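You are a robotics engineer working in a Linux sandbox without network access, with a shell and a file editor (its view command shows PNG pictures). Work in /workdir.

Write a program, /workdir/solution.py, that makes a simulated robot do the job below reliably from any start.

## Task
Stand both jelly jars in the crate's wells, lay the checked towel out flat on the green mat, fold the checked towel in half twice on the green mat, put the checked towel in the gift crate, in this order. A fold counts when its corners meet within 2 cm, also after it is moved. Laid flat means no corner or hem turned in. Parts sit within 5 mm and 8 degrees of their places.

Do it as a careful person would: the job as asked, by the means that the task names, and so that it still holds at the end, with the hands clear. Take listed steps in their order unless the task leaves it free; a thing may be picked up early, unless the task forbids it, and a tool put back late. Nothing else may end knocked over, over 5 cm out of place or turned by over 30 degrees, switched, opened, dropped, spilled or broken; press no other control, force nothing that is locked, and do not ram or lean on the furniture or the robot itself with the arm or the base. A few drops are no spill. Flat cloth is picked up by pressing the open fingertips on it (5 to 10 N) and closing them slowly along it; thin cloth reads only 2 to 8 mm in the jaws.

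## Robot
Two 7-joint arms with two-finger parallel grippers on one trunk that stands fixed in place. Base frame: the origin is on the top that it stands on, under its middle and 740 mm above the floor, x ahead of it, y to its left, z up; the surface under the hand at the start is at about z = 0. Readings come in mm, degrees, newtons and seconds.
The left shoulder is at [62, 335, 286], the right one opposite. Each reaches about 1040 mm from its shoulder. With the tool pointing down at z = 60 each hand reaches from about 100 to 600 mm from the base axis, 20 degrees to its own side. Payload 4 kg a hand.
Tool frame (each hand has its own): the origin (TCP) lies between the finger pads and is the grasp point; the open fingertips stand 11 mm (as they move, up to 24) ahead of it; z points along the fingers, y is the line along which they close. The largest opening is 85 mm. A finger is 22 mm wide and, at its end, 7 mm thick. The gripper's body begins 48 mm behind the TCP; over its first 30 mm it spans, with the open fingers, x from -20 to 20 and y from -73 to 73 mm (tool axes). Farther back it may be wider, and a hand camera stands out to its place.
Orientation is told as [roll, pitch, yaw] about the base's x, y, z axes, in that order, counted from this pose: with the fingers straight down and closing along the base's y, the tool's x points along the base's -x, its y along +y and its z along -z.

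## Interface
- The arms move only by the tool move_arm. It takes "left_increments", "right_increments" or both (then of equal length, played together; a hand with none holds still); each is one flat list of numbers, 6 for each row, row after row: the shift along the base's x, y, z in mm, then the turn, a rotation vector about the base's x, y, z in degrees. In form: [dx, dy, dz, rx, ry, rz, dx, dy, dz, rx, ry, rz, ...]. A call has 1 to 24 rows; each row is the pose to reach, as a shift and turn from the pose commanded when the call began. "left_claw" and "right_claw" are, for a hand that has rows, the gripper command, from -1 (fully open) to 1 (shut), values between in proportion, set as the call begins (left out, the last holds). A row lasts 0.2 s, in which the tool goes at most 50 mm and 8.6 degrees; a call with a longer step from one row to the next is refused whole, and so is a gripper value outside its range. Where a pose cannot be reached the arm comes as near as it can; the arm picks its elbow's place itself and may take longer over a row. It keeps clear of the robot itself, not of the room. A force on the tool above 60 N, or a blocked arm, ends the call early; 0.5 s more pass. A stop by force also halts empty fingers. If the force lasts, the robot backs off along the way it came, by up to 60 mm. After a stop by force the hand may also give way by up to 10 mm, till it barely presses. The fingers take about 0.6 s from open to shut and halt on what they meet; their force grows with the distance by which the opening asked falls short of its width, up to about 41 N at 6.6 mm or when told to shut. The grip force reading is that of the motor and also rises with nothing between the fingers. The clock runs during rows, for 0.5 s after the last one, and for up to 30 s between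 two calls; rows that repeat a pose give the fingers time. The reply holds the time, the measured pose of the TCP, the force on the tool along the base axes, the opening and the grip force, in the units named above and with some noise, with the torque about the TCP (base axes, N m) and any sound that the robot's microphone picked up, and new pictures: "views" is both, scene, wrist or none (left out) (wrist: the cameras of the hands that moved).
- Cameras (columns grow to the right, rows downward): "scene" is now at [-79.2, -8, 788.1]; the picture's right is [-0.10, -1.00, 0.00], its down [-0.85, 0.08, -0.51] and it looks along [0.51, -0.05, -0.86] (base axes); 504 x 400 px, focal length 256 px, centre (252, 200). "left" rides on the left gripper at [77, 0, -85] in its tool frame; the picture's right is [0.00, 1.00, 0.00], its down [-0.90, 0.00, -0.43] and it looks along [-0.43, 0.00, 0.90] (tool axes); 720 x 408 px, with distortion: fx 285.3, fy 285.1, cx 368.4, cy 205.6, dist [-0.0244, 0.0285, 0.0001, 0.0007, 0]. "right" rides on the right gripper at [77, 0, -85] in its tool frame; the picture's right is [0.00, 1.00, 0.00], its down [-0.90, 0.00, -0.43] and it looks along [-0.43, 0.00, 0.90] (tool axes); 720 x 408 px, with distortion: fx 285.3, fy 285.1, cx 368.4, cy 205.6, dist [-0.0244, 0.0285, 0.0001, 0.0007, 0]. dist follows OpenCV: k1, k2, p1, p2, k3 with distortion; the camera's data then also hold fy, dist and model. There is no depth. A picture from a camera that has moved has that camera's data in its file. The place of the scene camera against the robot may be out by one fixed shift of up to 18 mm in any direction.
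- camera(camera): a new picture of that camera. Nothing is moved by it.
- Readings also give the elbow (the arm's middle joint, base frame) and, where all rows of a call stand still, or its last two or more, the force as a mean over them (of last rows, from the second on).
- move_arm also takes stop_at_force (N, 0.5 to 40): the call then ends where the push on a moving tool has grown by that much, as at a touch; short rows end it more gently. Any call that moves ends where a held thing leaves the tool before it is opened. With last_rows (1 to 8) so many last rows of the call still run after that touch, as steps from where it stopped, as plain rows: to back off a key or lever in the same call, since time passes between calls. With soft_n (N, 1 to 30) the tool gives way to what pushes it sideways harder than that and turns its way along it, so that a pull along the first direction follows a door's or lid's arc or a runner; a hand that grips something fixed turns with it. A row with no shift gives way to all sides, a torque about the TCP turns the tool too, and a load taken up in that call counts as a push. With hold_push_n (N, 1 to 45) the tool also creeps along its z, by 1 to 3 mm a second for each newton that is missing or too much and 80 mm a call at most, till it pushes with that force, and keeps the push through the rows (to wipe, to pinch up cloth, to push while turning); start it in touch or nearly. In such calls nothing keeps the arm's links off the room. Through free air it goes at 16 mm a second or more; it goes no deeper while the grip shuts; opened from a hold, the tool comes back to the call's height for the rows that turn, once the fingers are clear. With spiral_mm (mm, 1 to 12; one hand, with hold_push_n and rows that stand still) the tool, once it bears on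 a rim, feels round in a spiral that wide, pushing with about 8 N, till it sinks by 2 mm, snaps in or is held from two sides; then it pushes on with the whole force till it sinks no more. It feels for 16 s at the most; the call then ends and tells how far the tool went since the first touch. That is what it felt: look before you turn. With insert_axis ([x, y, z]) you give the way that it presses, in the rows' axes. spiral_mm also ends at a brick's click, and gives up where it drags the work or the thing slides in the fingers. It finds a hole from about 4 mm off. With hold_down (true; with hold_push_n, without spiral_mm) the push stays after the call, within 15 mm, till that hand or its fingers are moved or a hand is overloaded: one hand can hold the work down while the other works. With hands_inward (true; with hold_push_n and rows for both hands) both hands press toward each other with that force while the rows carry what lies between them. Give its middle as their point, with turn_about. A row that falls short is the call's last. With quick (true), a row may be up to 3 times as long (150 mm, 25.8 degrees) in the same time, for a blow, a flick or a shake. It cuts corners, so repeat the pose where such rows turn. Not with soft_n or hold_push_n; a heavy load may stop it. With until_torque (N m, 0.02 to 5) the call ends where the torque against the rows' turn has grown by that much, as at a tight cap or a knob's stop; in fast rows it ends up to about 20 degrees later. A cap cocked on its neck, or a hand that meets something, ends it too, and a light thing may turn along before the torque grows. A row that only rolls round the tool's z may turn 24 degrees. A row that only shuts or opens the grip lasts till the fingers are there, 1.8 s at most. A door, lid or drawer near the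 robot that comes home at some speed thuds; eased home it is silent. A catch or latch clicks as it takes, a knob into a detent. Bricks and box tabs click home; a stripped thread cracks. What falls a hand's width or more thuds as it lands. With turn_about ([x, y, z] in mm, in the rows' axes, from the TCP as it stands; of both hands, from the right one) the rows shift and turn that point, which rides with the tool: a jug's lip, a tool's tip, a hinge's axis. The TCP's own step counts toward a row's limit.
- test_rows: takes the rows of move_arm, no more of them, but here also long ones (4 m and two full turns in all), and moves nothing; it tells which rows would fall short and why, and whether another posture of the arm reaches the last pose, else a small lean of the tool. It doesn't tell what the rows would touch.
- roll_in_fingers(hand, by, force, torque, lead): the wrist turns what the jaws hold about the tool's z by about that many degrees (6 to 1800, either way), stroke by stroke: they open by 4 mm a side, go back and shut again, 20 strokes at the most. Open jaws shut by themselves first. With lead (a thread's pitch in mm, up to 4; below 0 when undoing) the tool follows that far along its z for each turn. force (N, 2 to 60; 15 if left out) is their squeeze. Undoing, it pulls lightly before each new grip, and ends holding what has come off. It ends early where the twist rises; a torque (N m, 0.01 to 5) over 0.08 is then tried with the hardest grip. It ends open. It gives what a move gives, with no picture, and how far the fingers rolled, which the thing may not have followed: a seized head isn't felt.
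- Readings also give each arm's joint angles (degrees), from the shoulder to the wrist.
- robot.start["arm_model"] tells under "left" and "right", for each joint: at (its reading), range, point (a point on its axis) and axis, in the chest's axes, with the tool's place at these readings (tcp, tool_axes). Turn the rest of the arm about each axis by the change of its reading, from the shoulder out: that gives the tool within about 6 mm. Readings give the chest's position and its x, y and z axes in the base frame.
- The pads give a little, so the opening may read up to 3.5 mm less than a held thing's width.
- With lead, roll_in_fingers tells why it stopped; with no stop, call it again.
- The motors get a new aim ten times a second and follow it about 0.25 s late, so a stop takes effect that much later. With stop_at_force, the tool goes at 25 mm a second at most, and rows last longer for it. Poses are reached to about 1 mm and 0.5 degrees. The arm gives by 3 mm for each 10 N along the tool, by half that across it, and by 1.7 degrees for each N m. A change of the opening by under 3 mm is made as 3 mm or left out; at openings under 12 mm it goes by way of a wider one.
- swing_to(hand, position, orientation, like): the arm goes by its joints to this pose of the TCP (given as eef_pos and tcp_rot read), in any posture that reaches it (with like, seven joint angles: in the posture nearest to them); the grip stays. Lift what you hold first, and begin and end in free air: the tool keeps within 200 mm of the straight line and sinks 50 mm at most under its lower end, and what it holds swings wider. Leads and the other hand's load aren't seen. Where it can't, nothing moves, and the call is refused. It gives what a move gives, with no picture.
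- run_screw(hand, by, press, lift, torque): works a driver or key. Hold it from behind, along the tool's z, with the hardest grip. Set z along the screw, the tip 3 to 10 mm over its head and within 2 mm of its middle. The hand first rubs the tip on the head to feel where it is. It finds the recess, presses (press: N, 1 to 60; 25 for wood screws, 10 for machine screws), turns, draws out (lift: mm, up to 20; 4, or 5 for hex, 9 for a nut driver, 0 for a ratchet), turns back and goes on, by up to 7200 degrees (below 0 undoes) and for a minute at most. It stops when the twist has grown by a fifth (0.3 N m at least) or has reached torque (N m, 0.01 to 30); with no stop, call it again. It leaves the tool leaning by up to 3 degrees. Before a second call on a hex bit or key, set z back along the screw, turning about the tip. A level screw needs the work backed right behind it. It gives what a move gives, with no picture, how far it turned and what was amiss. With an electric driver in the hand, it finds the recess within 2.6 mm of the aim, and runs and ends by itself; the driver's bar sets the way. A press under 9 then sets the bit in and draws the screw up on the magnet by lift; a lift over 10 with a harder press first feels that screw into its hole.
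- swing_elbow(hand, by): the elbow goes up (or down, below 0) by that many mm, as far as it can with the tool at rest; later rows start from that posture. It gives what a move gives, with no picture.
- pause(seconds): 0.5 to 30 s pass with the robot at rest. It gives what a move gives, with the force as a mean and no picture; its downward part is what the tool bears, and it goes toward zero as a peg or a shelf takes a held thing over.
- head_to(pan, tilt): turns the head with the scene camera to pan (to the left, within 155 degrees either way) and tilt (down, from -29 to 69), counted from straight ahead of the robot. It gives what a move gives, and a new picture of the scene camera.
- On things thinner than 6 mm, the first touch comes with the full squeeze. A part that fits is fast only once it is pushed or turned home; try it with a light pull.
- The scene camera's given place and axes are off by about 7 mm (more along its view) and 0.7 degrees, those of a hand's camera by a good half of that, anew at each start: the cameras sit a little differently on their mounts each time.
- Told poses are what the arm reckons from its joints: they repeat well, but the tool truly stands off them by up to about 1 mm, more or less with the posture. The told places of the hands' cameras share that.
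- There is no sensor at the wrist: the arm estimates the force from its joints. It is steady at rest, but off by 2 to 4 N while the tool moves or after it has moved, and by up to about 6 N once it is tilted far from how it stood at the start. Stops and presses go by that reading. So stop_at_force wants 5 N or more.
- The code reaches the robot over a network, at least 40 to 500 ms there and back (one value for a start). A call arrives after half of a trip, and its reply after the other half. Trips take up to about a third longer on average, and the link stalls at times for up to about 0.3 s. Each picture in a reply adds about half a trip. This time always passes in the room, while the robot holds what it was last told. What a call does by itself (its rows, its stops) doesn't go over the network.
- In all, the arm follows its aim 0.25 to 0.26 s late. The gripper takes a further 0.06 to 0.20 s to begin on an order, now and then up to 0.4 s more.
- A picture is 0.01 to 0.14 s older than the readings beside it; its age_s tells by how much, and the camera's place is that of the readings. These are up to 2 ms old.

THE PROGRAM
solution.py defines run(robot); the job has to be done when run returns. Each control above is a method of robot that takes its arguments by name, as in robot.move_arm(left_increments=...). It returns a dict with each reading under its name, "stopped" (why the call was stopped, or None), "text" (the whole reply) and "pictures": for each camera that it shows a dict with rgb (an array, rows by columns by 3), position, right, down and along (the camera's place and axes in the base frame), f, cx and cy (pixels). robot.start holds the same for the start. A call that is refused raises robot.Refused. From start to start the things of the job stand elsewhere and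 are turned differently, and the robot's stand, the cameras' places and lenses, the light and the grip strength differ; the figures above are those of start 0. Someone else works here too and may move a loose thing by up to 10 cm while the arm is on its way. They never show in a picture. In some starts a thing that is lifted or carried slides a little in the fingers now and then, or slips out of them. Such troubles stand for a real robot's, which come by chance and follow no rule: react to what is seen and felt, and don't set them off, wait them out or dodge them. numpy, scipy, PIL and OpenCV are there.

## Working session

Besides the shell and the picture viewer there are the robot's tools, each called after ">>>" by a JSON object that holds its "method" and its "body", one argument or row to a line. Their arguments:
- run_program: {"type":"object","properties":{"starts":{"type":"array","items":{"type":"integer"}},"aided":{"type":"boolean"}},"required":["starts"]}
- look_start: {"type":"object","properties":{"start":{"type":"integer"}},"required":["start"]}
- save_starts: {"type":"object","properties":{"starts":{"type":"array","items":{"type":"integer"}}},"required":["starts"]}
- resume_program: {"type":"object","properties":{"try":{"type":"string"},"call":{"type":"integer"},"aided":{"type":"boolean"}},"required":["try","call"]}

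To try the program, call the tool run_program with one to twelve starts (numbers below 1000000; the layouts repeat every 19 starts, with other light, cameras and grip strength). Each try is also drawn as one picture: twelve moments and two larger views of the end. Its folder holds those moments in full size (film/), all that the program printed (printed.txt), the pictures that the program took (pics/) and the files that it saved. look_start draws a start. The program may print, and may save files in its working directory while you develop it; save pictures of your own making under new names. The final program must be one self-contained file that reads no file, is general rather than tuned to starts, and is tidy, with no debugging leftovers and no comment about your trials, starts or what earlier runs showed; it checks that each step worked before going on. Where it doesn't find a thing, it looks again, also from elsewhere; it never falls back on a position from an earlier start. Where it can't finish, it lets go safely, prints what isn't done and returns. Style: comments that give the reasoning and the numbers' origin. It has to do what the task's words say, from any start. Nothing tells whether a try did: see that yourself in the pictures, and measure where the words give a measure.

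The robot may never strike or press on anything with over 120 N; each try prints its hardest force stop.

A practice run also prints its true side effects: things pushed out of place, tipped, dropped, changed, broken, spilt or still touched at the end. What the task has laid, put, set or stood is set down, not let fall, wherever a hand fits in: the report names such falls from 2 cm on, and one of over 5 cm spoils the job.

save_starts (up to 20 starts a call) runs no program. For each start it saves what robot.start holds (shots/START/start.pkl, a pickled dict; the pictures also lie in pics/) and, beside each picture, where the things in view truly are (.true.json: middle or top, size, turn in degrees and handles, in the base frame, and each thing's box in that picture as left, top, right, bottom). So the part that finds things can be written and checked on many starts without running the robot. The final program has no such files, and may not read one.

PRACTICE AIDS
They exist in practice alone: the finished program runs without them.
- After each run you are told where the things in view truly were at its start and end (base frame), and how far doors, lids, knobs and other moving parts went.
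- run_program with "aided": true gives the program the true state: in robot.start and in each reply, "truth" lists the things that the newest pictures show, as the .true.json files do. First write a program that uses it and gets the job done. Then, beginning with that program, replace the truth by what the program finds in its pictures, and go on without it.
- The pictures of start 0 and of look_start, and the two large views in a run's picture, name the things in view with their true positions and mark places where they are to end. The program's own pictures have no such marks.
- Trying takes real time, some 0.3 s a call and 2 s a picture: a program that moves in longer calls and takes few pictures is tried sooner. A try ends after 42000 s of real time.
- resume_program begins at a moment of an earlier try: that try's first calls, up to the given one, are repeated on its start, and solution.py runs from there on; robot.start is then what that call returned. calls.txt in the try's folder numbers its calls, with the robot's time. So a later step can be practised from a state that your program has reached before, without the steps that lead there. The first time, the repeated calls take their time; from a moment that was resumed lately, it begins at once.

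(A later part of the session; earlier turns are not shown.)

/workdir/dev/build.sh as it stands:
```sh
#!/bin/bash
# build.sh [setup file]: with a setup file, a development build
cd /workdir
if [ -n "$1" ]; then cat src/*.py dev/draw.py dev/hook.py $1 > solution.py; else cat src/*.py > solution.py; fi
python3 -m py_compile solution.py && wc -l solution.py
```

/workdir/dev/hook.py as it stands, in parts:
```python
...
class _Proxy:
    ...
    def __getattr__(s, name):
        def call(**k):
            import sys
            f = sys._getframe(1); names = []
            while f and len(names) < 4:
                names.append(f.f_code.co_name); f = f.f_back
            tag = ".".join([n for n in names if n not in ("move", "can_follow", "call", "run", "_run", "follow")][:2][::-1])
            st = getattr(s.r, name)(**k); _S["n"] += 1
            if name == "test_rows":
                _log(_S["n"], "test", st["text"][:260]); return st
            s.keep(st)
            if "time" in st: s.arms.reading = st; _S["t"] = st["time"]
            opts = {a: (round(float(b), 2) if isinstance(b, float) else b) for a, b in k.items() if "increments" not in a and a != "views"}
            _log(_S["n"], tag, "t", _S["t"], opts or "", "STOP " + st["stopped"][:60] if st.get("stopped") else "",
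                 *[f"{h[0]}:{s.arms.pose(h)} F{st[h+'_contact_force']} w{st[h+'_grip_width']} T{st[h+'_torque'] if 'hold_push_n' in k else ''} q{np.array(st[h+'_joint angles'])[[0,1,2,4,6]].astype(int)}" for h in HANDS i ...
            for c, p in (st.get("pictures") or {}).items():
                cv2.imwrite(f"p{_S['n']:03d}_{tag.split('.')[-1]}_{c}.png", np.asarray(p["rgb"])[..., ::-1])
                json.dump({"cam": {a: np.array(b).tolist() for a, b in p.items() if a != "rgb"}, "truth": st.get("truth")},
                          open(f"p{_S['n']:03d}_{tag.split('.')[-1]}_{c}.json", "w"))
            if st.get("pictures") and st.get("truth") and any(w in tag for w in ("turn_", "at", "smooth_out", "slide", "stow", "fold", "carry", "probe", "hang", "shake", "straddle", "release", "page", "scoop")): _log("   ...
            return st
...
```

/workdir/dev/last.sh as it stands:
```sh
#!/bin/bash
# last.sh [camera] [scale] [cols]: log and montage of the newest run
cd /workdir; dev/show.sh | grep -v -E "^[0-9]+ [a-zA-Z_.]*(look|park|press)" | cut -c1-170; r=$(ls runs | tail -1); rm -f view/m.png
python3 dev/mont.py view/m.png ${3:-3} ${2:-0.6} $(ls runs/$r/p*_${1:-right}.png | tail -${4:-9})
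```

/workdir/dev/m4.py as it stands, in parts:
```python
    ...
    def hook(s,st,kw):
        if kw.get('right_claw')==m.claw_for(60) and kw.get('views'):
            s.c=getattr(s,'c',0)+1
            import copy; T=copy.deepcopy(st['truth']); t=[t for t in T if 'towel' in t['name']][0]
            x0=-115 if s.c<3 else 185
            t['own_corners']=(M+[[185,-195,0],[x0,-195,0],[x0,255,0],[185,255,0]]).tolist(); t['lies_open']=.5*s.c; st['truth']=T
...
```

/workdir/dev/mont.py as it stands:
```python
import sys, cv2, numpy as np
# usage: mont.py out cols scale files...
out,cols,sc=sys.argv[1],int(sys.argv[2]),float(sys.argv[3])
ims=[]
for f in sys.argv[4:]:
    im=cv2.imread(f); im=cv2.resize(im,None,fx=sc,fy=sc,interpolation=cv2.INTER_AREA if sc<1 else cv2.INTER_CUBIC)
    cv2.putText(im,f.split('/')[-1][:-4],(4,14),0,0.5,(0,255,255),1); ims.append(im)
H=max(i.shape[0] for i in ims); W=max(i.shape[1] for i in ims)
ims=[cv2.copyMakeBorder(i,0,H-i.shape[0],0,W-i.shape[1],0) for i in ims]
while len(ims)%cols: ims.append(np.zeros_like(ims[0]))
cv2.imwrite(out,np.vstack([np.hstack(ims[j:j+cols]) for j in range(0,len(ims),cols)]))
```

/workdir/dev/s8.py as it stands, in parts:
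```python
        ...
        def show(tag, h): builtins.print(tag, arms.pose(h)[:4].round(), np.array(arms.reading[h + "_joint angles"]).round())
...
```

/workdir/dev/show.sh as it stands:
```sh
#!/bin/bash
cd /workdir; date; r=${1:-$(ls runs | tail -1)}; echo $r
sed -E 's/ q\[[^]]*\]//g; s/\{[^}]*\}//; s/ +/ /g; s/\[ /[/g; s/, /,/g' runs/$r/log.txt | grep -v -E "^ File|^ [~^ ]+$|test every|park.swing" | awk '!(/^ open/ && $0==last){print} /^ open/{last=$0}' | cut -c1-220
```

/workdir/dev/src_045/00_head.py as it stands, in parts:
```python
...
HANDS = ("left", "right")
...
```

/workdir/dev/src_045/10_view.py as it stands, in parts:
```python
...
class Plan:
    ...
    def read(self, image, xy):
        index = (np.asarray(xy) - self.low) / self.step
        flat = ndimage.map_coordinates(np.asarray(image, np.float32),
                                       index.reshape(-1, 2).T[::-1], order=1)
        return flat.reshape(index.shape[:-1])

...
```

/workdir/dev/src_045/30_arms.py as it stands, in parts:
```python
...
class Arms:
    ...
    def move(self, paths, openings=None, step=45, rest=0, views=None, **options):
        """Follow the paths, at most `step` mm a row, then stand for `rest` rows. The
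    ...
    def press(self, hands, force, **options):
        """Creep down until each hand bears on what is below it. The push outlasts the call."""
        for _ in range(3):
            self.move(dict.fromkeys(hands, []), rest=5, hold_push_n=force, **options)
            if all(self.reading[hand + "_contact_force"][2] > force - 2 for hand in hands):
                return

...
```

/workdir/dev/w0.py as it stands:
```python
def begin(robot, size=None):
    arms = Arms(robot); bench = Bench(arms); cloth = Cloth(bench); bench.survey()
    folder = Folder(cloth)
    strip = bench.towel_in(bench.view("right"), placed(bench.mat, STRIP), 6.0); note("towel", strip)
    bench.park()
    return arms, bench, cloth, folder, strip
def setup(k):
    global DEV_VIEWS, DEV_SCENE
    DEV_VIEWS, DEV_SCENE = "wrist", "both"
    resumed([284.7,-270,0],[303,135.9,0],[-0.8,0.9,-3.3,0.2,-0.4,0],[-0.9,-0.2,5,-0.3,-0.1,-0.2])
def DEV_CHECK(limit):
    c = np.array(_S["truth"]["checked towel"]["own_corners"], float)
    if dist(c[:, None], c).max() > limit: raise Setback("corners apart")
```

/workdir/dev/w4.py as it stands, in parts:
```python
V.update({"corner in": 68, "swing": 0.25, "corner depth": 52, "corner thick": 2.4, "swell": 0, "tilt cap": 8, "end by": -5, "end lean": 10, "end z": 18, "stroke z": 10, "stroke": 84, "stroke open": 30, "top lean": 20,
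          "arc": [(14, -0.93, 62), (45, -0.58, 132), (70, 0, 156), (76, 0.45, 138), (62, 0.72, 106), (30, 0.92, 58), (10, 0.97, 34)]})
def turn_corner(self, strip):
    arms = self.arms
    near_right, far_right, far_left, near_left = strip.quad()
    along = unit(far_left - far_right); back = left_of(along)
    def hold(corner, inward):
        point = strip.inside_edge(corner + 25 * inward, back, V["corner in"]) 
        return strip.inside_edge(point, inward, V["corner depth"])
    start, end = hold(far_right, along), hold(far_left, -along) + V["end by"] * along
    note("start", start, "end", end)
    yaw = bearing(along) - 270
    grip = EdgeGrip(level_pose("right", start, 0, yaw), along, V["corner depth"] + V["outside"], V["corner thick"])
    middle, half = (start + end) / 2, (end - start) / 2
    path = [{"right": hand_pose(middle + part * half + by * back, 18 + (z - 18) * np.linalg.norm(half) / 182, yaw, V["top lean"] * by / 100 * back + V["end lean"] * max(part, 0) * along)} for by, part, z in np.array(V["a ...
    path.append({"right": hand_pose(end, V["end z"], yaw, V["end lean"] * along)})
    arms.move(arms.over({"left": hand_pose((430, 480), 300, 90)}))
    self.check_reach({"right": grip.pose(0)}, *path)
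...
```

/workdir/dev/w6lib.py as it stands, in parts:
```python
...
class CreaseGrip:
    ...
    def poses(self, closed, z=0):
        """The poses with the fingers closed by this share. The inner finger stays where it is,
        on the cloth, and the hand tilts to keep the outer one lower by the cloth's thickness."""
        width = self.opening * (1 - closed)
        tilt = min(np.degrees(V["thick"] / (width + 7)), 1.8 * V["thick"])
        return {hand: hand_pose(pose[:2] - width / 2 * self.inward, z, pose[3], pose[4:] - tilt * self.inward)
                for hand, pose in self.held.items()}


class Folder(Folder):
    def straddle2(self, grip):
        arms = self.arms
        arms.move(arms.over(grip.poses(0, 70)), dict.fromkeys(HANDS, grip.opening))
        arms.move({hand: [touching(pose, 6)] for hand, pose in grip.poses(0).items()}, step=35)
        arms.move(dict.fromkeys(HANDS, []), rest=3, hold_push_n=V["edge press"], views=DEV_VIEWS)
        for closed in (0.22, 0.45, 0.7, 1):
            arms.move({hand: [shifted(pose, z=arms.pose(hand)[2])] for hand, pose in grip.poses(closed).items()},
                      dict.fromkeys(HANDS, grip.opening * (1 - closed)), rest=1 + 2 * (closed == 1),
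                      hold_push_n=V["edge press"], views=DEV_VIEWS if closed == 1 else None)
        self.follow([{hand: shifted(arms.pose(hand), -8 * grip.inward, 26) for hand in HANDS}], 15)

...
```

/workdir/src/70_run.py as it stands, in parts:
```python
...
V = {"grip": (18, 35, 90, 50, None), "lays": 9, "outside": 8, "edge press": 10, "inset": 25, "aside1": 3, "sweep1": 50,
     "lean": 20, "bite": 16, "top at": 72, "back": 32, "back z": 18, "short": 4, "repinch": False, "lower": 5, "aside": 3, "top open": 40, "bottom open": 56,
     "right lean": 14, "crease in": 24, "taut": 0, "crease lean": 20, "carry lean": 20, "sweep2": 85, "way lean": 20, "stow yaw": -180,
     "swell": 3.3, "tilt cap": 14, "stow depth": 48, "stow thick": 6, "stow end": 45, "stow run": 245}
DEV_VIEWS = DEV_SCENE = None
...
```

```bash
cd /workdir && dev/last.sh right 0.6 3 12 | tail -n +7
```

```text
5 turn_corner.straddle t 224.7 r:[385.2 -450.8 8.7 -179.2 -0.1 -1.9] F[-0.3,1.2,0.4] w60.5 T
 open 0.5 top 19.0 own [[447,-39,3],[451,-41,9],[451,-472,5],[444,-471,3]] d03 432 d12 431 d01 7 d23 7 dmax 433
7 turn_corner.straddle t 228.0 r:[386.7 -449.1 1.3 -179.6 -0.2 -2.1] F[-0.5,-5.7,9.8] w47.5 T[-0.4,0.01,0.08]
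8 turn_corner.straddle t 229.6 r:[386.4 -440. 3.3 -179.6 -0.2 -3.3] F[0.0,-8.7,14.6] w31.2 T[-0.18,-0.03,0.09]
9 turn_corner.straddle t 230.7 r:[385.1 -429.1 4.5 -179.1 -0. -5.7] F[1.0,-8.0,10.1] w17.5 T[0.02,-0.15,0.19]
10 turn_corner.straddle t 232.7 r:[384.6 -419.6 4.1 -179.4 0.3 -8.3] F[0.1,-2.7,10.0] w4.1 T[-0.02,-0.1,0.17]
 open 0.47 top 36.0 own [[447,-39,3],[452,-45,9],[428,-453,10],[431,-444,8]] d03 405 d12 409 d01 10 d23 10 dmax 414
11 turn_corner.straddle t 233.7 r:[383. -418.1 25.4 -179.3 0.5 -8.5] F[0.9,-0.2,0.1] w4.1 T
 open 0.47 top 57.0 own [[447,-39,3],[452,-45,9],[433,-445,32],[433,-438,31]] d03 400 d12 401 d01 10 d23 7 dmax 407
12 turn_corner t 236.3 r:[367.4 -258.9 141.8 -179.6 -3.3 -0.3] F[-0.8,-1.7,1.0] w4.1 T
 open 0.31 top 173.0 own [[447,-39,3],[452,-45,9],[419,-281,154],[421,-270,149]] d03 275 d12 279 d01 10 d23 12 dmax 287
13 turn_corner t 238.3 r:[369.8 -141.1 95.8 -179.1 -3.3 7. ] F[-0.5,1.0,1.0] w3.6 T
 open 0.27 top 127.0 own [[447,-39,3],[452,-45,9],[422,-161,111],[423,-152,104]] d03 153 d12 157 d01 10 d23 11 dmax 165
14 turn_corner t 240.1 r:[384.5 -96.1 18.4 -179.4 0.1 10.3] F[-1.4,-0.1,1.2] w3.6 T
 open 0.26 top 57.0 own [[447,-39,3],[452,-45,9],[440,-111,31],[440,-103,20]] d03 67 d12 71 d01 10 d23 14 dmax 78
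15 turn_corner t 241.9 r:[384.8 -66.3 21.5 -179.5 0.1 10.2] F[-1.4,-0.6,1.2] w75.6 T
 open 0.27 top 29.0 own [[447,-39,3],[452,-44,7],[441,-30,13],[437,-54,23]] d03 27 d12 19 d01 8 d23 26 dmax 27
16 turn_corner t 242.9 r:[384.1 -65.9 60.9 -179.5 0. 10.1] F[-0.9,1.3,-1.3] w75.6 T
17 turn_corner t 244.5 r:[384.5 -115.5 39.2 -179.1 0.2 -19.7] F[1.2,2.1,3.4] w0.0 T
18 turn_corner t 246.3 r:[385.8 -81.5 16.7 -179.6 0. -20.1] F[-0.6,1.6,-0.2] w0.0 T
19 turn_corner t 247.8 r:[384.3 -53.7 19.9 -179.2 0.2 -20.1] F[2.5,-0.5,0.8] w0.0 T
 open 0.27 top 28.0 own [[447,-39,3],[452,-44,7],[441,-30,13],[439,-47,10]] d03 13 d12 19 d01 8 d23 17 dmax 19
20 turn_corner t 249.2 r:[384.5 -51.8 11.2 -179.4 0.3 -19.8] F[0.4,0.8,1.4] w0.0 T
 open 0.27 top 27.0 own [[447,-39,3],[452,-44,7],[441,-29,10],[439,-47,11]] d03 14 d12 19 d01 8 d23 18 dmax 19
21 turn_corner t 251.6 r:[384.5 -83.8 140.3 -179.4 0.3 -19.8] F[-0.3,2.1,-0.4] w0.0 T
 open 0.27 top 27.0 own [[447,-39,3],[452,-44,7],[441,-29,12],[439,-47,11]] d03 14 d12 19 d01 8 d23 18 dmax 19
TOWEL 24 area 0.25 open 0.27 top 27.0 own [[447,-39,3],[452,-44,7],[441,-29,12],[439,-47,11]] d03 14 d12 19 d01 8 d23 18 dmax 19
NOTE quad [[311.0,-254.0],[457.0,-254.0],[449.0,-23.0],[303.0,-40.0]] sides [145.7 230.9 147.6 214. ] lacking [2.3 2.7 10.8 3.9] area 0.989
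26 stow.straddle2 t 269.4 l:[353.2 0.2 176.3 272. -3.9 0.1] F[-0.4,1.5,0.4] w53.3 T r:[358.2 -289. 176.4 -87.7 -4. 0.2] F[0.1,-0.3,1.7] w52.8 T
27 stow.straddle2 t 270.7 l:[324. -64.7 70.3 272. -4. -0. ] F[-0.9,1.0,-0.4] w53.3 T r:[330.8 -227.2 70.3 -87.8 -3.8 -0.1] F[0.4,0.9,2.1] w52.8 T
28 stow.straddle2 t 271.8 l:[323.6 -64. 8.3 272. -4. 0.1] F[0.1,0.5,0.9] w53.3 T r:[330.8 -228.4 8.9 -87.9 -4.1 -0.1] F[-0.3,1.1,2.0] w52.8 T
29 stow.straddle2 t 273.1 l:[324.2 -64. 0.8 272.1 -4.1 -0.1] F[-0.9,2.0,9.9] w54.0 T[-0.05,-0.04,0.11] r:[331.4 -228.9 3. -87.9 -4.2 -0.1] F[-0.7,1.9,2.4] w52.8 T[-0.08,-
 open 0.27 top 31.0 own [[447,-39,3],[452,-44,6],[441,-29,8],[439,-48,11]] d03 14 d12 19 d01 8 d23 19 dmax 19
30 stow.straddle2 t 274.2 l:[328.2 -64.4 2.7 272.2 -5. -0.2] F[-4.0,1.0,12.2] w42.0 T[-0.03,-0.22,-0.03] r:[336. -227.6 3.7 -87.9 -4.5 0. ] F[-1.3,1.1,4.5] w41.3 T[0.09,0
31 stow.straddle2 t 275.7 l:[335.2 -65.2 4.2 272. -6.9 -0.2] F[-4.1,0.1,10.8] w27.1 T[0.02,-0.25,-0.07] r:[340.9 -226.7 4.5 -87.8 -5.7 -0.2] F[-5.7,0.3,8.8] w29.3 T[0.03,
32 stow.straddle2 t 277.2 l:[342.3 -64.6 5.5 272.1 -7.3 -0.1] F[-3.1,-2.5,9.1] w14.4 T[-0.11,-0.09,-0.08] r:[351.5 -226.6 5.9 -87.9 -7.6 -0.1] F[0.1,2.4,4.7] w16.1 T[-0.0
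33 stow.straddle2 t 278.6 l:[348.3 -62.1 6.6 272.5 -7.7 -0.3] F[-4.0,-0.9,9.0] w6.0 T[-0.02,-0.27,0.06] r:[357.2 -227.6 6. -87.6 -7.5 -0.2] F[-2.5,2.6,9.9] w11.5 T[-0.08,
 open 0.23 top 43.0 own [[451,-33,3],[460,-37,6],[445,-21,9],[437,-41,12]] d03 18 d12 22 d01 10 d23 22 dmax 24
34 stow.straddle2 t 280.2 l:[342.3 -60.6 21.4 272.6 -7.6 -0.2] F[0.2,-1.3,0.7] w3.6 T r:[350.1 -228.6 24. -87.7 -7.7 -0.1] F[0.7,2.9,0.9] w2.9 T
 open 0.23 top 56.0 own [[450,-32,3],[455,-34,9],[434,-15,4],[424,-33,12]] d03 28 d12 29 d01 8 d23 22 dmax 31
35 stow t 282.1 l:[326.6 -20.4 40.9 249.2 -0. -0.3] F[0.6,0.2,-0.2] w3.6 T r:[269.7 -174.2 40.2 -111. 0.1 -0.1] F[3.2,0.8,0.5] w2.9 T
 open 0.22 top 76.0 own [[430,-28,3],[434,-33,9],[422,-7,7],[404,-19,10]] d03 28 d12 29 d01 9 d23 22 dmax 33
36 stow t 285.2 l:[320.6 77.4 61.3 202.8 -0.1 0.1] F[-0.1,0.6,0.2] w3.6 T r:[170.1 11.8 61.4 -156.8 -0. 0.1] F[1.9,0.0,1.6] w2.9 T
 open 0.2 top 96.0 own [[383,5,6],[384,0,7],[393,23,17],[373,15,30]] d03 28 d12 27 d01 5 d23 25 dmax 30
37 stow t 287.3 l:[350.8 109. 45.1 180.2 0.2 0. ] F[-0.2,-0.4,0.7] w3.6 T r:[186.7 107.6 45.4 -180.2 0.2 -0.3] F[0.8,-0.9,2.1] w2.9 T
 open 0.2 top 80.0 own [[379,18,22],[380,12,32],[399,31,43],[378,39,51]] d03 36 d12 29 d01 12 d23 24 dmax 36
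38 stow t 288.8 l:[350.5 170.9 22. 179.7 -0.3 0. ] F[-0.3,-1.7,1.0] w3.6 T r:[187.1 169.1 22.4 -180.2 -0.2 0.3] F[-0.8,-1.6,1.9] w2.9 T
 open 0.22 top 57.0 own [[377,54,7],[379,57,10],[395,75,11],[375,87,12]] d03 33 d12 24 d01 5 d23 23 dmax 33
39 stow.release t 289.9 l:[351.2 178.7 22.1 179.7 -0.3 0. ] F[-0.4,-1.5,0.1] w35.5 T r:[187.9 177. 21.2 -180.2 -0.2 0.3] F[-0.9,-2.5,0.2] w35.5 T
40 stow.release t 291.4 l:[350.8 178. 140.2 179.7 -0.4 0.1] F[-0.3,1.2,-1.2] w35.5 T r:[187.5 176.8 140.9 -180.2 -0.2 0.2] F[-0.2,-0.3,0.3] w35.5 T
 open 0.26 top 35.0 own [[378,53,8],[379,55,9],[395,72,6],[376,85,13]] d03 32 d12 24 d01 2 d23 24 dmax 32
```

View /workdir/view/m.png

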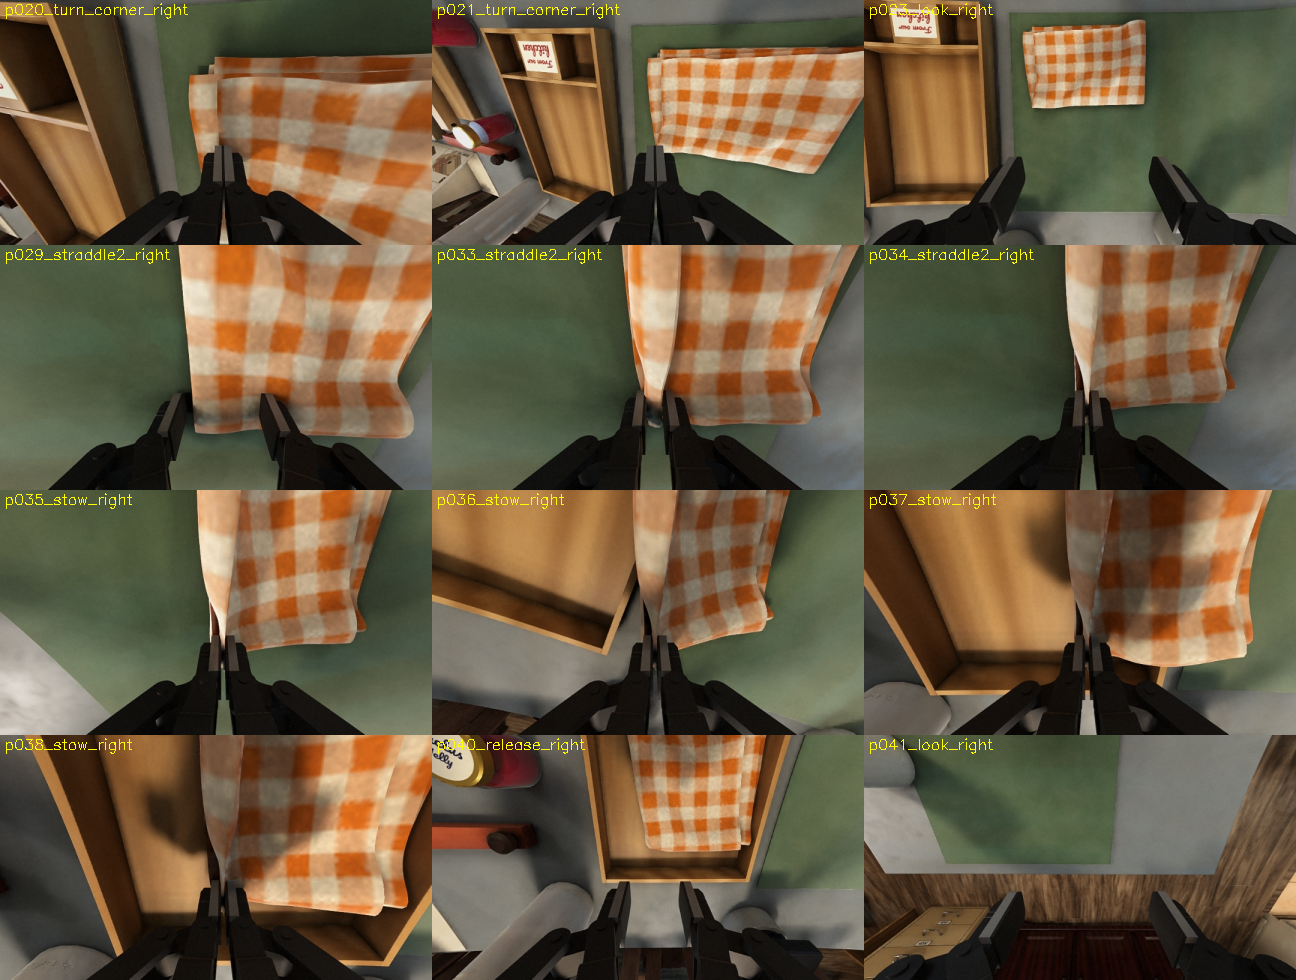

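```bash
cd /workdir && python3 - <<'E'
s=open('dev/w4.py').read()
s=s.replace('"corner thick": 2.4','"corner thick": 1.4').replace('"end by": -5','"end by": -7, "end out": 8, "thick": 2.6')
s=s.replace('+ V["end by"] * along','+ V["end by"] * along - V["end out"] * back')
open('dev/w4.py','w').write(s)
s=open('dev/w6lib.py').read()
s=s.replace('arms.move(dict.fromkeys(HANDS, []), rest=3, hold_push_n=V["edge press"], views=DEV_VIEWS)','arms.press(HANDS, V["edge press"], views=DEV_VIEWS)')
s=s.replace('1.8 * V["thick"])','7)')
open('dev/w6lib.py','w').write(s)
s=open('dev/hook.py').read()
s=s.replace("""T{st[h+'_torque'] if 'hold_push_n' in k else ''} q""","""{np.round(st[h+'_torque'][:2], 2).tolist() if 'hold_push_n' in k else ''} q""")
open('dev/hook.py','w').write(s)
E
cat > dev/brief.sh <<'E'
#!/bin/bash
# brief.sh [run]: presses and truth lines only
cd /workdir; dev/show.sh $1 | grep -E "^ open|TOWEL|NOTE|PRINT|Error|Setback|straddle|press|pinch|pull|^[0-9]{3}_" | sed -E 's/ d03.*dmax/ max/; s/^ open [0-9.]+ top ([0-9]+)\.0 own/    top \1/; s/ t [0-9.]+ / /; s/^([0-9]+) [a-z_0-9]+\./\1 /' | cut -c1-190
E
chmod +x dev/brief.sh; dev/build.sh "dev/w0.py dev/w6lib.py dev/w4.py"
```

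```text
1781 solution.py
```

>>> {"method": "resume_program", "body": {
  "try": "039_start7",
  "call": 79,
  "aided": true
}}

```text
start 7: the program ran to its end; ended at 233 s after 11 calls; force stops 0; side effects: gift towel is still touched; picture: runs/064_start7/film.png
truly, at the start (base frame, mm): cactus jelly jar middle [473.0, 343.0, 41.0], turned 130.0 degrees; cactus jelly jar middle [281.0, 343.0, 41.0], turned -121.0 degrees; checked towel middle [612.0, -312.0, 19.0], its own corners [[735.0, -411.0, 16.0], [636.0, -414.0, 5.0], [522.0, -248.0, 1.0], [665.0, -242.0, 24.0]], 22% lying open; green mat top [285.0, -270.0, 2.0], turned 90.0 degrees; gift crate top [269.0, 135.0, 5.0], turned 90.0 degrees; gift crate middle [303.0, 135.0, 20.0], turned 90.0 degrees
truly, at the end (base frame, mm): cactus jelly jar middle [473.0, 343.0, 41.0], turned 130.0 degrees; cactus jelly jar middle [281.0, 343.0, 41.0], turned -121.0 degrees; checked towel middle [386.0, -252.0, 7.0], its own corners [[447.0, -39.0, 3.0], [451.0, -41.0, 9.0], [429.0, -459.0, 28.0], [430.0, -459.0, 3.0]], 48% lying open; green mat top [285.0, -270.0, 2.0], turned 90.0 degrees; gift crate top [269.0, 135.0, 5.0], turned 90.0 degrees; press lid middle [348.0, 515.0, 21.0], turned 90.0 degrees; press lever middle [190.0, 480.0, 25.0], turned 180.0 degrees; press base middle [310.0, 730.0, 14.0], turned 90.0 degrees
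0.49 | ceback (most recent call last):
  File "solution.py", line 1657, in run
    _run(_Proxy(robot))
    ~~~~^^^^^^^^^^^^^^^
  File "solution.py", line 1780, in _run
    square = folder.fold_across(strip)
  File "solution.py", line 1763, in turn_corner
    if arms.width("right") < 3.5: raise Setback("one layer")
                                  ^^^^^^^^^^^^^^^^^^^^^^^^^^
<run_path>.Setback: one layer
 | sim 233s wall 106s
```

```bash
cd /workdir && dev/brief.sh
```

```text
064_start7
TOWEL 0 area 0.49 open 0.5 top 19.0 own [[447,-39,3],[451,-41,9],[451,-472,5],[444,-471,3]] max 433
NOTE start [385.2 -421.8] end [393. -97.6]
4 straddle r:[384.6 -451.8 70.3 -179.2 -0.1 -1.5] F[1.4,2.1,2.4] w60.5 
5 straddle r:[385.4 -451.7 7.9 -179.1 0.4 -1. ] F[-0.6,1.3,0.4] w60.5 
6 press r:[386.1 -451.7 -1.4 -179.1 0.3 -1.3] F[-2.3,1.6,10.5] w61.2 [0.12,0.0]
    top 19 [[447,-39,3],[451,-41,9],[451,-472,5],[444,-471,3]] max 433
7 straddle r:[386.2 -445.8 1.5 -179.3 -0.1 -1.6] F[-2.2,1.0,12.5] w46.8 [0.14,-0.11]
8 straddle r:[386.2 -437.3 3.4 -179.3 -0.2 -1.9] F[0.1,-0.3,13.8] w31.2 [0.49,-0.09]
9 straddle r:[386.2 -431.6 4.4 -179.6 0.1 -2.9] F[0.5,0.0,8.4] w16.3 [0.38,-0.21]
10 straddle r:[384.3 -423.9 4.6 -179.6 -0. -7.8] F[0.2,-3.3,7.4] w7.9 [0.18,-0.16]
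    top 28 [[447,-39,3],[451,-41,9],[423,-455,25],[423,-453,6]] max 417
11 straddle r:[382.1 -422. 24.4 -179.5 0.1 -8. ] F[0.3,1.3,-0.9] w2.4 
    top 42 [[447,-39,3],[451,-41,9],[429,-459,28],[430,-459,3]] max 421
 if arms.width("right") < 3.5: raise Setback("one layer")
<run_path>.Setback: one layer
```

```bash
cd /workdir; ls; ls dev src; wc -l src/*; cat dev/w4.py; cat dev/w6lib.py; cat dev/w0.py
```

```text
__pycache__
dev
pics
runs
shots
solution.py
src
start0
view
dev:
b1.py
b2.py
brief.sh
build.sh
cl.py
draw.py
e1.py
e2.py
e3.py
e4.py
folds.py
hook.py
kin.py
last.sh
lays.py
lg.py
m4.py
mock.py
mock2.py
mont.py
old_towel.py
ov.py
ov2.py
s5.py
s6.py
s7.py
s8.py
s9.py
s_tmp.py
seq.py
show.sh
src_031
src_037
src_045
src_old
tcal.py
tcal2.py
tedge.py
tlid.py
tm.py
trank.py
tseat.py
tseg.py
tstripe.py
ttow.py
vl.py
w0.py
w1.py
w2.py
w3.py
w4.py
w5.py
w6lib.py
w7.py
x10.py
x11.py
x12.py
x13.py
x8.py
x9.py
xlib.py
y1.py
y1b.py
y2.py
y3.py
ylib.py
z1.py
z2.py
zoom.py

src:
00_head.py
10_view.py
15_kinds.py
20_towel.py
30_arms.py
40_bench.py
50_jars.py
60_cloth.py
65_fold.py
70_run.py
   51 src/00_head.py
  248 src/10_view.py
    2 src/15_kinds.py
  225 src/20_towel.py
  197 src/30_arms.py
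  125 src/40_bench.py
  132 src/50_jars.py
  342 src/60_cloth.py
  224 src/65_fold.py
   32 src/70_run.py
 1578 total
V.update({"corner in": 68, "swing": 0.25, "corner depth": 52, "corner thick": 1.4, "swell": 0, "tilt cap": 8, "end by": -7, "end out": 8, "thick": 2.6, "end lean": 10, "end z": 18, "stroke z": 10, "stroke": 84, "stroke open": 30, "top lean": 20,
          "arc": [(14, -0.93, 62), (45, -0.58, 132), (70, 0, 156), (76, 0.45, 138), (62, 0.72, 106), (30, 0.92, 58), (10, 0.97, 34)]})
def turn_corner(self, strip):
    arms = self.arms
    near_right, far_right, far_left, near_left = strip.quad()
    along = unit(far_left - far_right); back = left_of(along)
    def hold(corner, inward):
        point = strip.inside_edge(corner + 25 * inward, back, V["corner in"]) 
        return strip.inside_edge(point, inward, V["corner depth"])
    start, end = hold(far_right, along), hold(far_left, -along) + V["end by"] * along - V["end out"] * back
    note("start", start, "end", end)
    yaw = bearing(along) - 270
    grip = EdgeGrip(level_pose("right", start, 0, yaw), along, V["corner depth"] + V["outside"], V["corner thick"])
    middle, half = (start + end) / 2, (end - start) / 2
    path = [{"right": hand_pose(middle + part * half + by * back, 18 + (z - 18) * np.linalg.norm(half) / 182, yaw, V["top lean"] * by / 100 * back + V["end lean"] * max(part, 0) * along)} for by, part, z in np.array(V["arc"]) * (V["swing"], 1, 1)]
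    path.append({"right": hand_pose(end, V["end z"], yaw, V["end lean"] * along)})
    arms.move(arms.over({"left": hand_pose((430, 480), 300, 90)}))
    self.check_reach({"right": grip.pose(0)}, *path)
    self.straddle({"right": grip})
    if arms.width("right") < 3.5: raise Setback("one layer")
    self.follow(path[:3], 25); self.follow(path[3:5], 25); self.follow(path[5:], 20)
    now = arms.pose("right")
    arms.move({"right": [shifted(now, 8 * along), shifted(now, 30 * along, now[2] + 3)]}, {"right": 76}, step=12, rest=2, views=DEV_VIEWS)
    arms.move({"right": [shifted(now, 30 * along, 60)]}, step=25)
    edge = end + V["corner depth"] * along
    def at(y, z): return hand_pose(edge + y * along, z, yaw, -20 * along)
    arms.move({"right": [at(-72, 60), at(-72, 40)]}, {"right": 0}, views=DEV_VIEWS)
    arms.move({"right": [at(-66, 17), at(-38, 17)]}, step=10, views=DEV_VIEWS)
    arms.move({"right": [at(-24, 23), at(-10, 20)]}, step=8, views=DEV_VIEWS)
    arms.move({"right": [at(-8, 11)]}, step=8, rest=2, views=DEV_VIEWS)
    arms.move({"right": [at(-8, 50), at(-40, TRAVEL)]}, step=20, rest=2, views=DEV_VIEWS)
    DEV_CHECK(24)
    return self.look_at_square()
Folder.fold_across = turn_corner
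def _run(robot):
    arms, bench, cloth, folder, strip = begin(robot)
    square = folder.fold_across(strip)
    folder.stow(square)
V.update({"depth": 48, "thick": 4.2, "over z": 72, "in z": 45})
class CreaseGrip:
    """Both hands astride the long crease of the folded towel. A pinch from above takes the
    top layer alone; a finger that comes along the mat from outside pushes up all layers."""

    def __init__(self, towel):
        right, _, _, left = towel.quad()
        along = unit(right - left)
        self.inward = left_of(along)
        self.opening = V["depth"] + 5
        points = {"left": towel.inside_edge(left + 25 * along, self.inward, V["depth"]),
                  "right": towel.inside_edge(right - 25 * along, self.inward, V["depth"])}
        self.held = level_pair(points, 0, {"left": bearing(along) + 360, "right": bearing(along)})

    def poses(self, closed, z=0):
        """The poses with the fingers closed by this share. The inner finger stays where it is,
        on the cloth, and the hand tilts to keep the outer one lower by the cloth's thickness."""
        width = self.opening * (1 - closed)
        tilt = min(np.degrees(V["thick"] / (width + 7)), 7)
        return {hand: hand_pose(pose[:2] - width / 2 * self.inward, z, pose[3], pose[4:] - tilt * self.inward)
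                for hand, pose in self.held.items()}


class Folder(Folder):
    def straddle2(self, grip):
        arms = self.arms
        arms.move(arms.over(grip.poses(0, 70)), dict.fromkeys(HANDS, grip.opening))
        arms.move({hand: [touching(pose, 6)] for hand, pose in grip.poses(0).items()}, step=35)
        arms.press(HANDS, V["edge press"], views=DEV_VIEWS)
        for closed in (0.22, 0.45, 0.7, 1):
            arms.move({hand: [shifted(pose, z=arms.pose(hand)[2])] for hand, pose in grip.poses(closed).items()},
                      dict.fromkeys(HANDS, grip.opening * (1 - closed)), rest=1 + 2 * (closed == 1),
                      hold_push_n=V["edge press"], views=DEV_VIEWS if closed == 1 else None)
        self.follow([{hand: shifted(arms.pose(hand), -8 * grip.inward, 26) for hand in HANDS}], 15)

    def stow(self, towel):
        arms, bench = self.arms, self.bench
        grip = CreaseGrip(towel)
        poses, tail = grip.held, TOWEL_SHORT / 2 - V["depth"]
        turn = wrapped(bench.crate[2] - 90 - bearing(grip.inward))
        # The hem is drawn straight on, like a trailer's axle, round a pivot in line with it.
        hem = middle_of(poses) + tail * grip.inward
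        radius = local_to(bench.crate, hem)[0] - BAY_MIDDLE[0]
        pivot = hem + radius * left_of(grip.inward)
        curve = []
        for part in np.linspace(0.125, 1, 8):
            z = 30 + (V["over z"] - 30) * part
            lead = tail - 0.45 * (z - 15)
            hands = hem - lead * grip.inward
            curve.append(carried(poses, placed(np.r_[pivot, part * turn], hands - pivot), part * turn, z))
        def at(y, z): return carried(poses, placed(bench.crate, BAY_MIDDLE + (0, y)), turn, z)
        wall, end = -BAY_SIZE[1] / 2, TOWEL_SHORT / 4 - V["depth"] + 8
        curve = [pair for pair in curve if local_to(bench.crate, middle_of(pair))[1] < wall + 10]
        inside = [at(wall + 30, V["over z"]), at(wall + 70, V["in z"]), at(end - 15, 28), at(end, 22)]
        self.check_reach(grip.poses(0), *curve, *inside)
        self.straddle2(grip)
        self.follow(curve[:2], 20)
        self.follow(curve[2:], 20)
        self.follow(inside[:2], 18)
        self.follow(inside[2:], 18)
        self.release(dict.fromkeys(HANDS, left_of(heading(bench.crate[2]))))
        bench.look({"left": camera_pose(bench.crate[:2] + (60, 20), 340, 180, 15), "right": bench.parked("right")})


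def begin(robot, size=None):
    arms = Arms(robot); bench = Bench(arms); cloth = Cloth(bench); bench.survey()
    folder = Folder(cloth)
    strip = bench.towel_in(bench.view("right"), placed(bench.mat, STRIP), 6.0); note("towel", strip)
    bench.park()
    return arms, bench, cloth, folder, strip
def setup(k):
    global DEV_VIEWS, DEV_SCENE
    DEV_VIEWS, DEV_SCENE = "wrist", "both"
    resumed([284.7,-270,0],[303,135.9,0],[-0.8,0.9,-3.3,0.2,-0.4,0],[-0.9,-0.2,5,-0.3,-0.1,-0.2])
def DEV_CHECK(limit):
    c = np.array(_S["truth"]["checked towel"]["own_corners"], float)
    if dist(c[:, None], c).max() > limit: raise Setback("corners apart")
```

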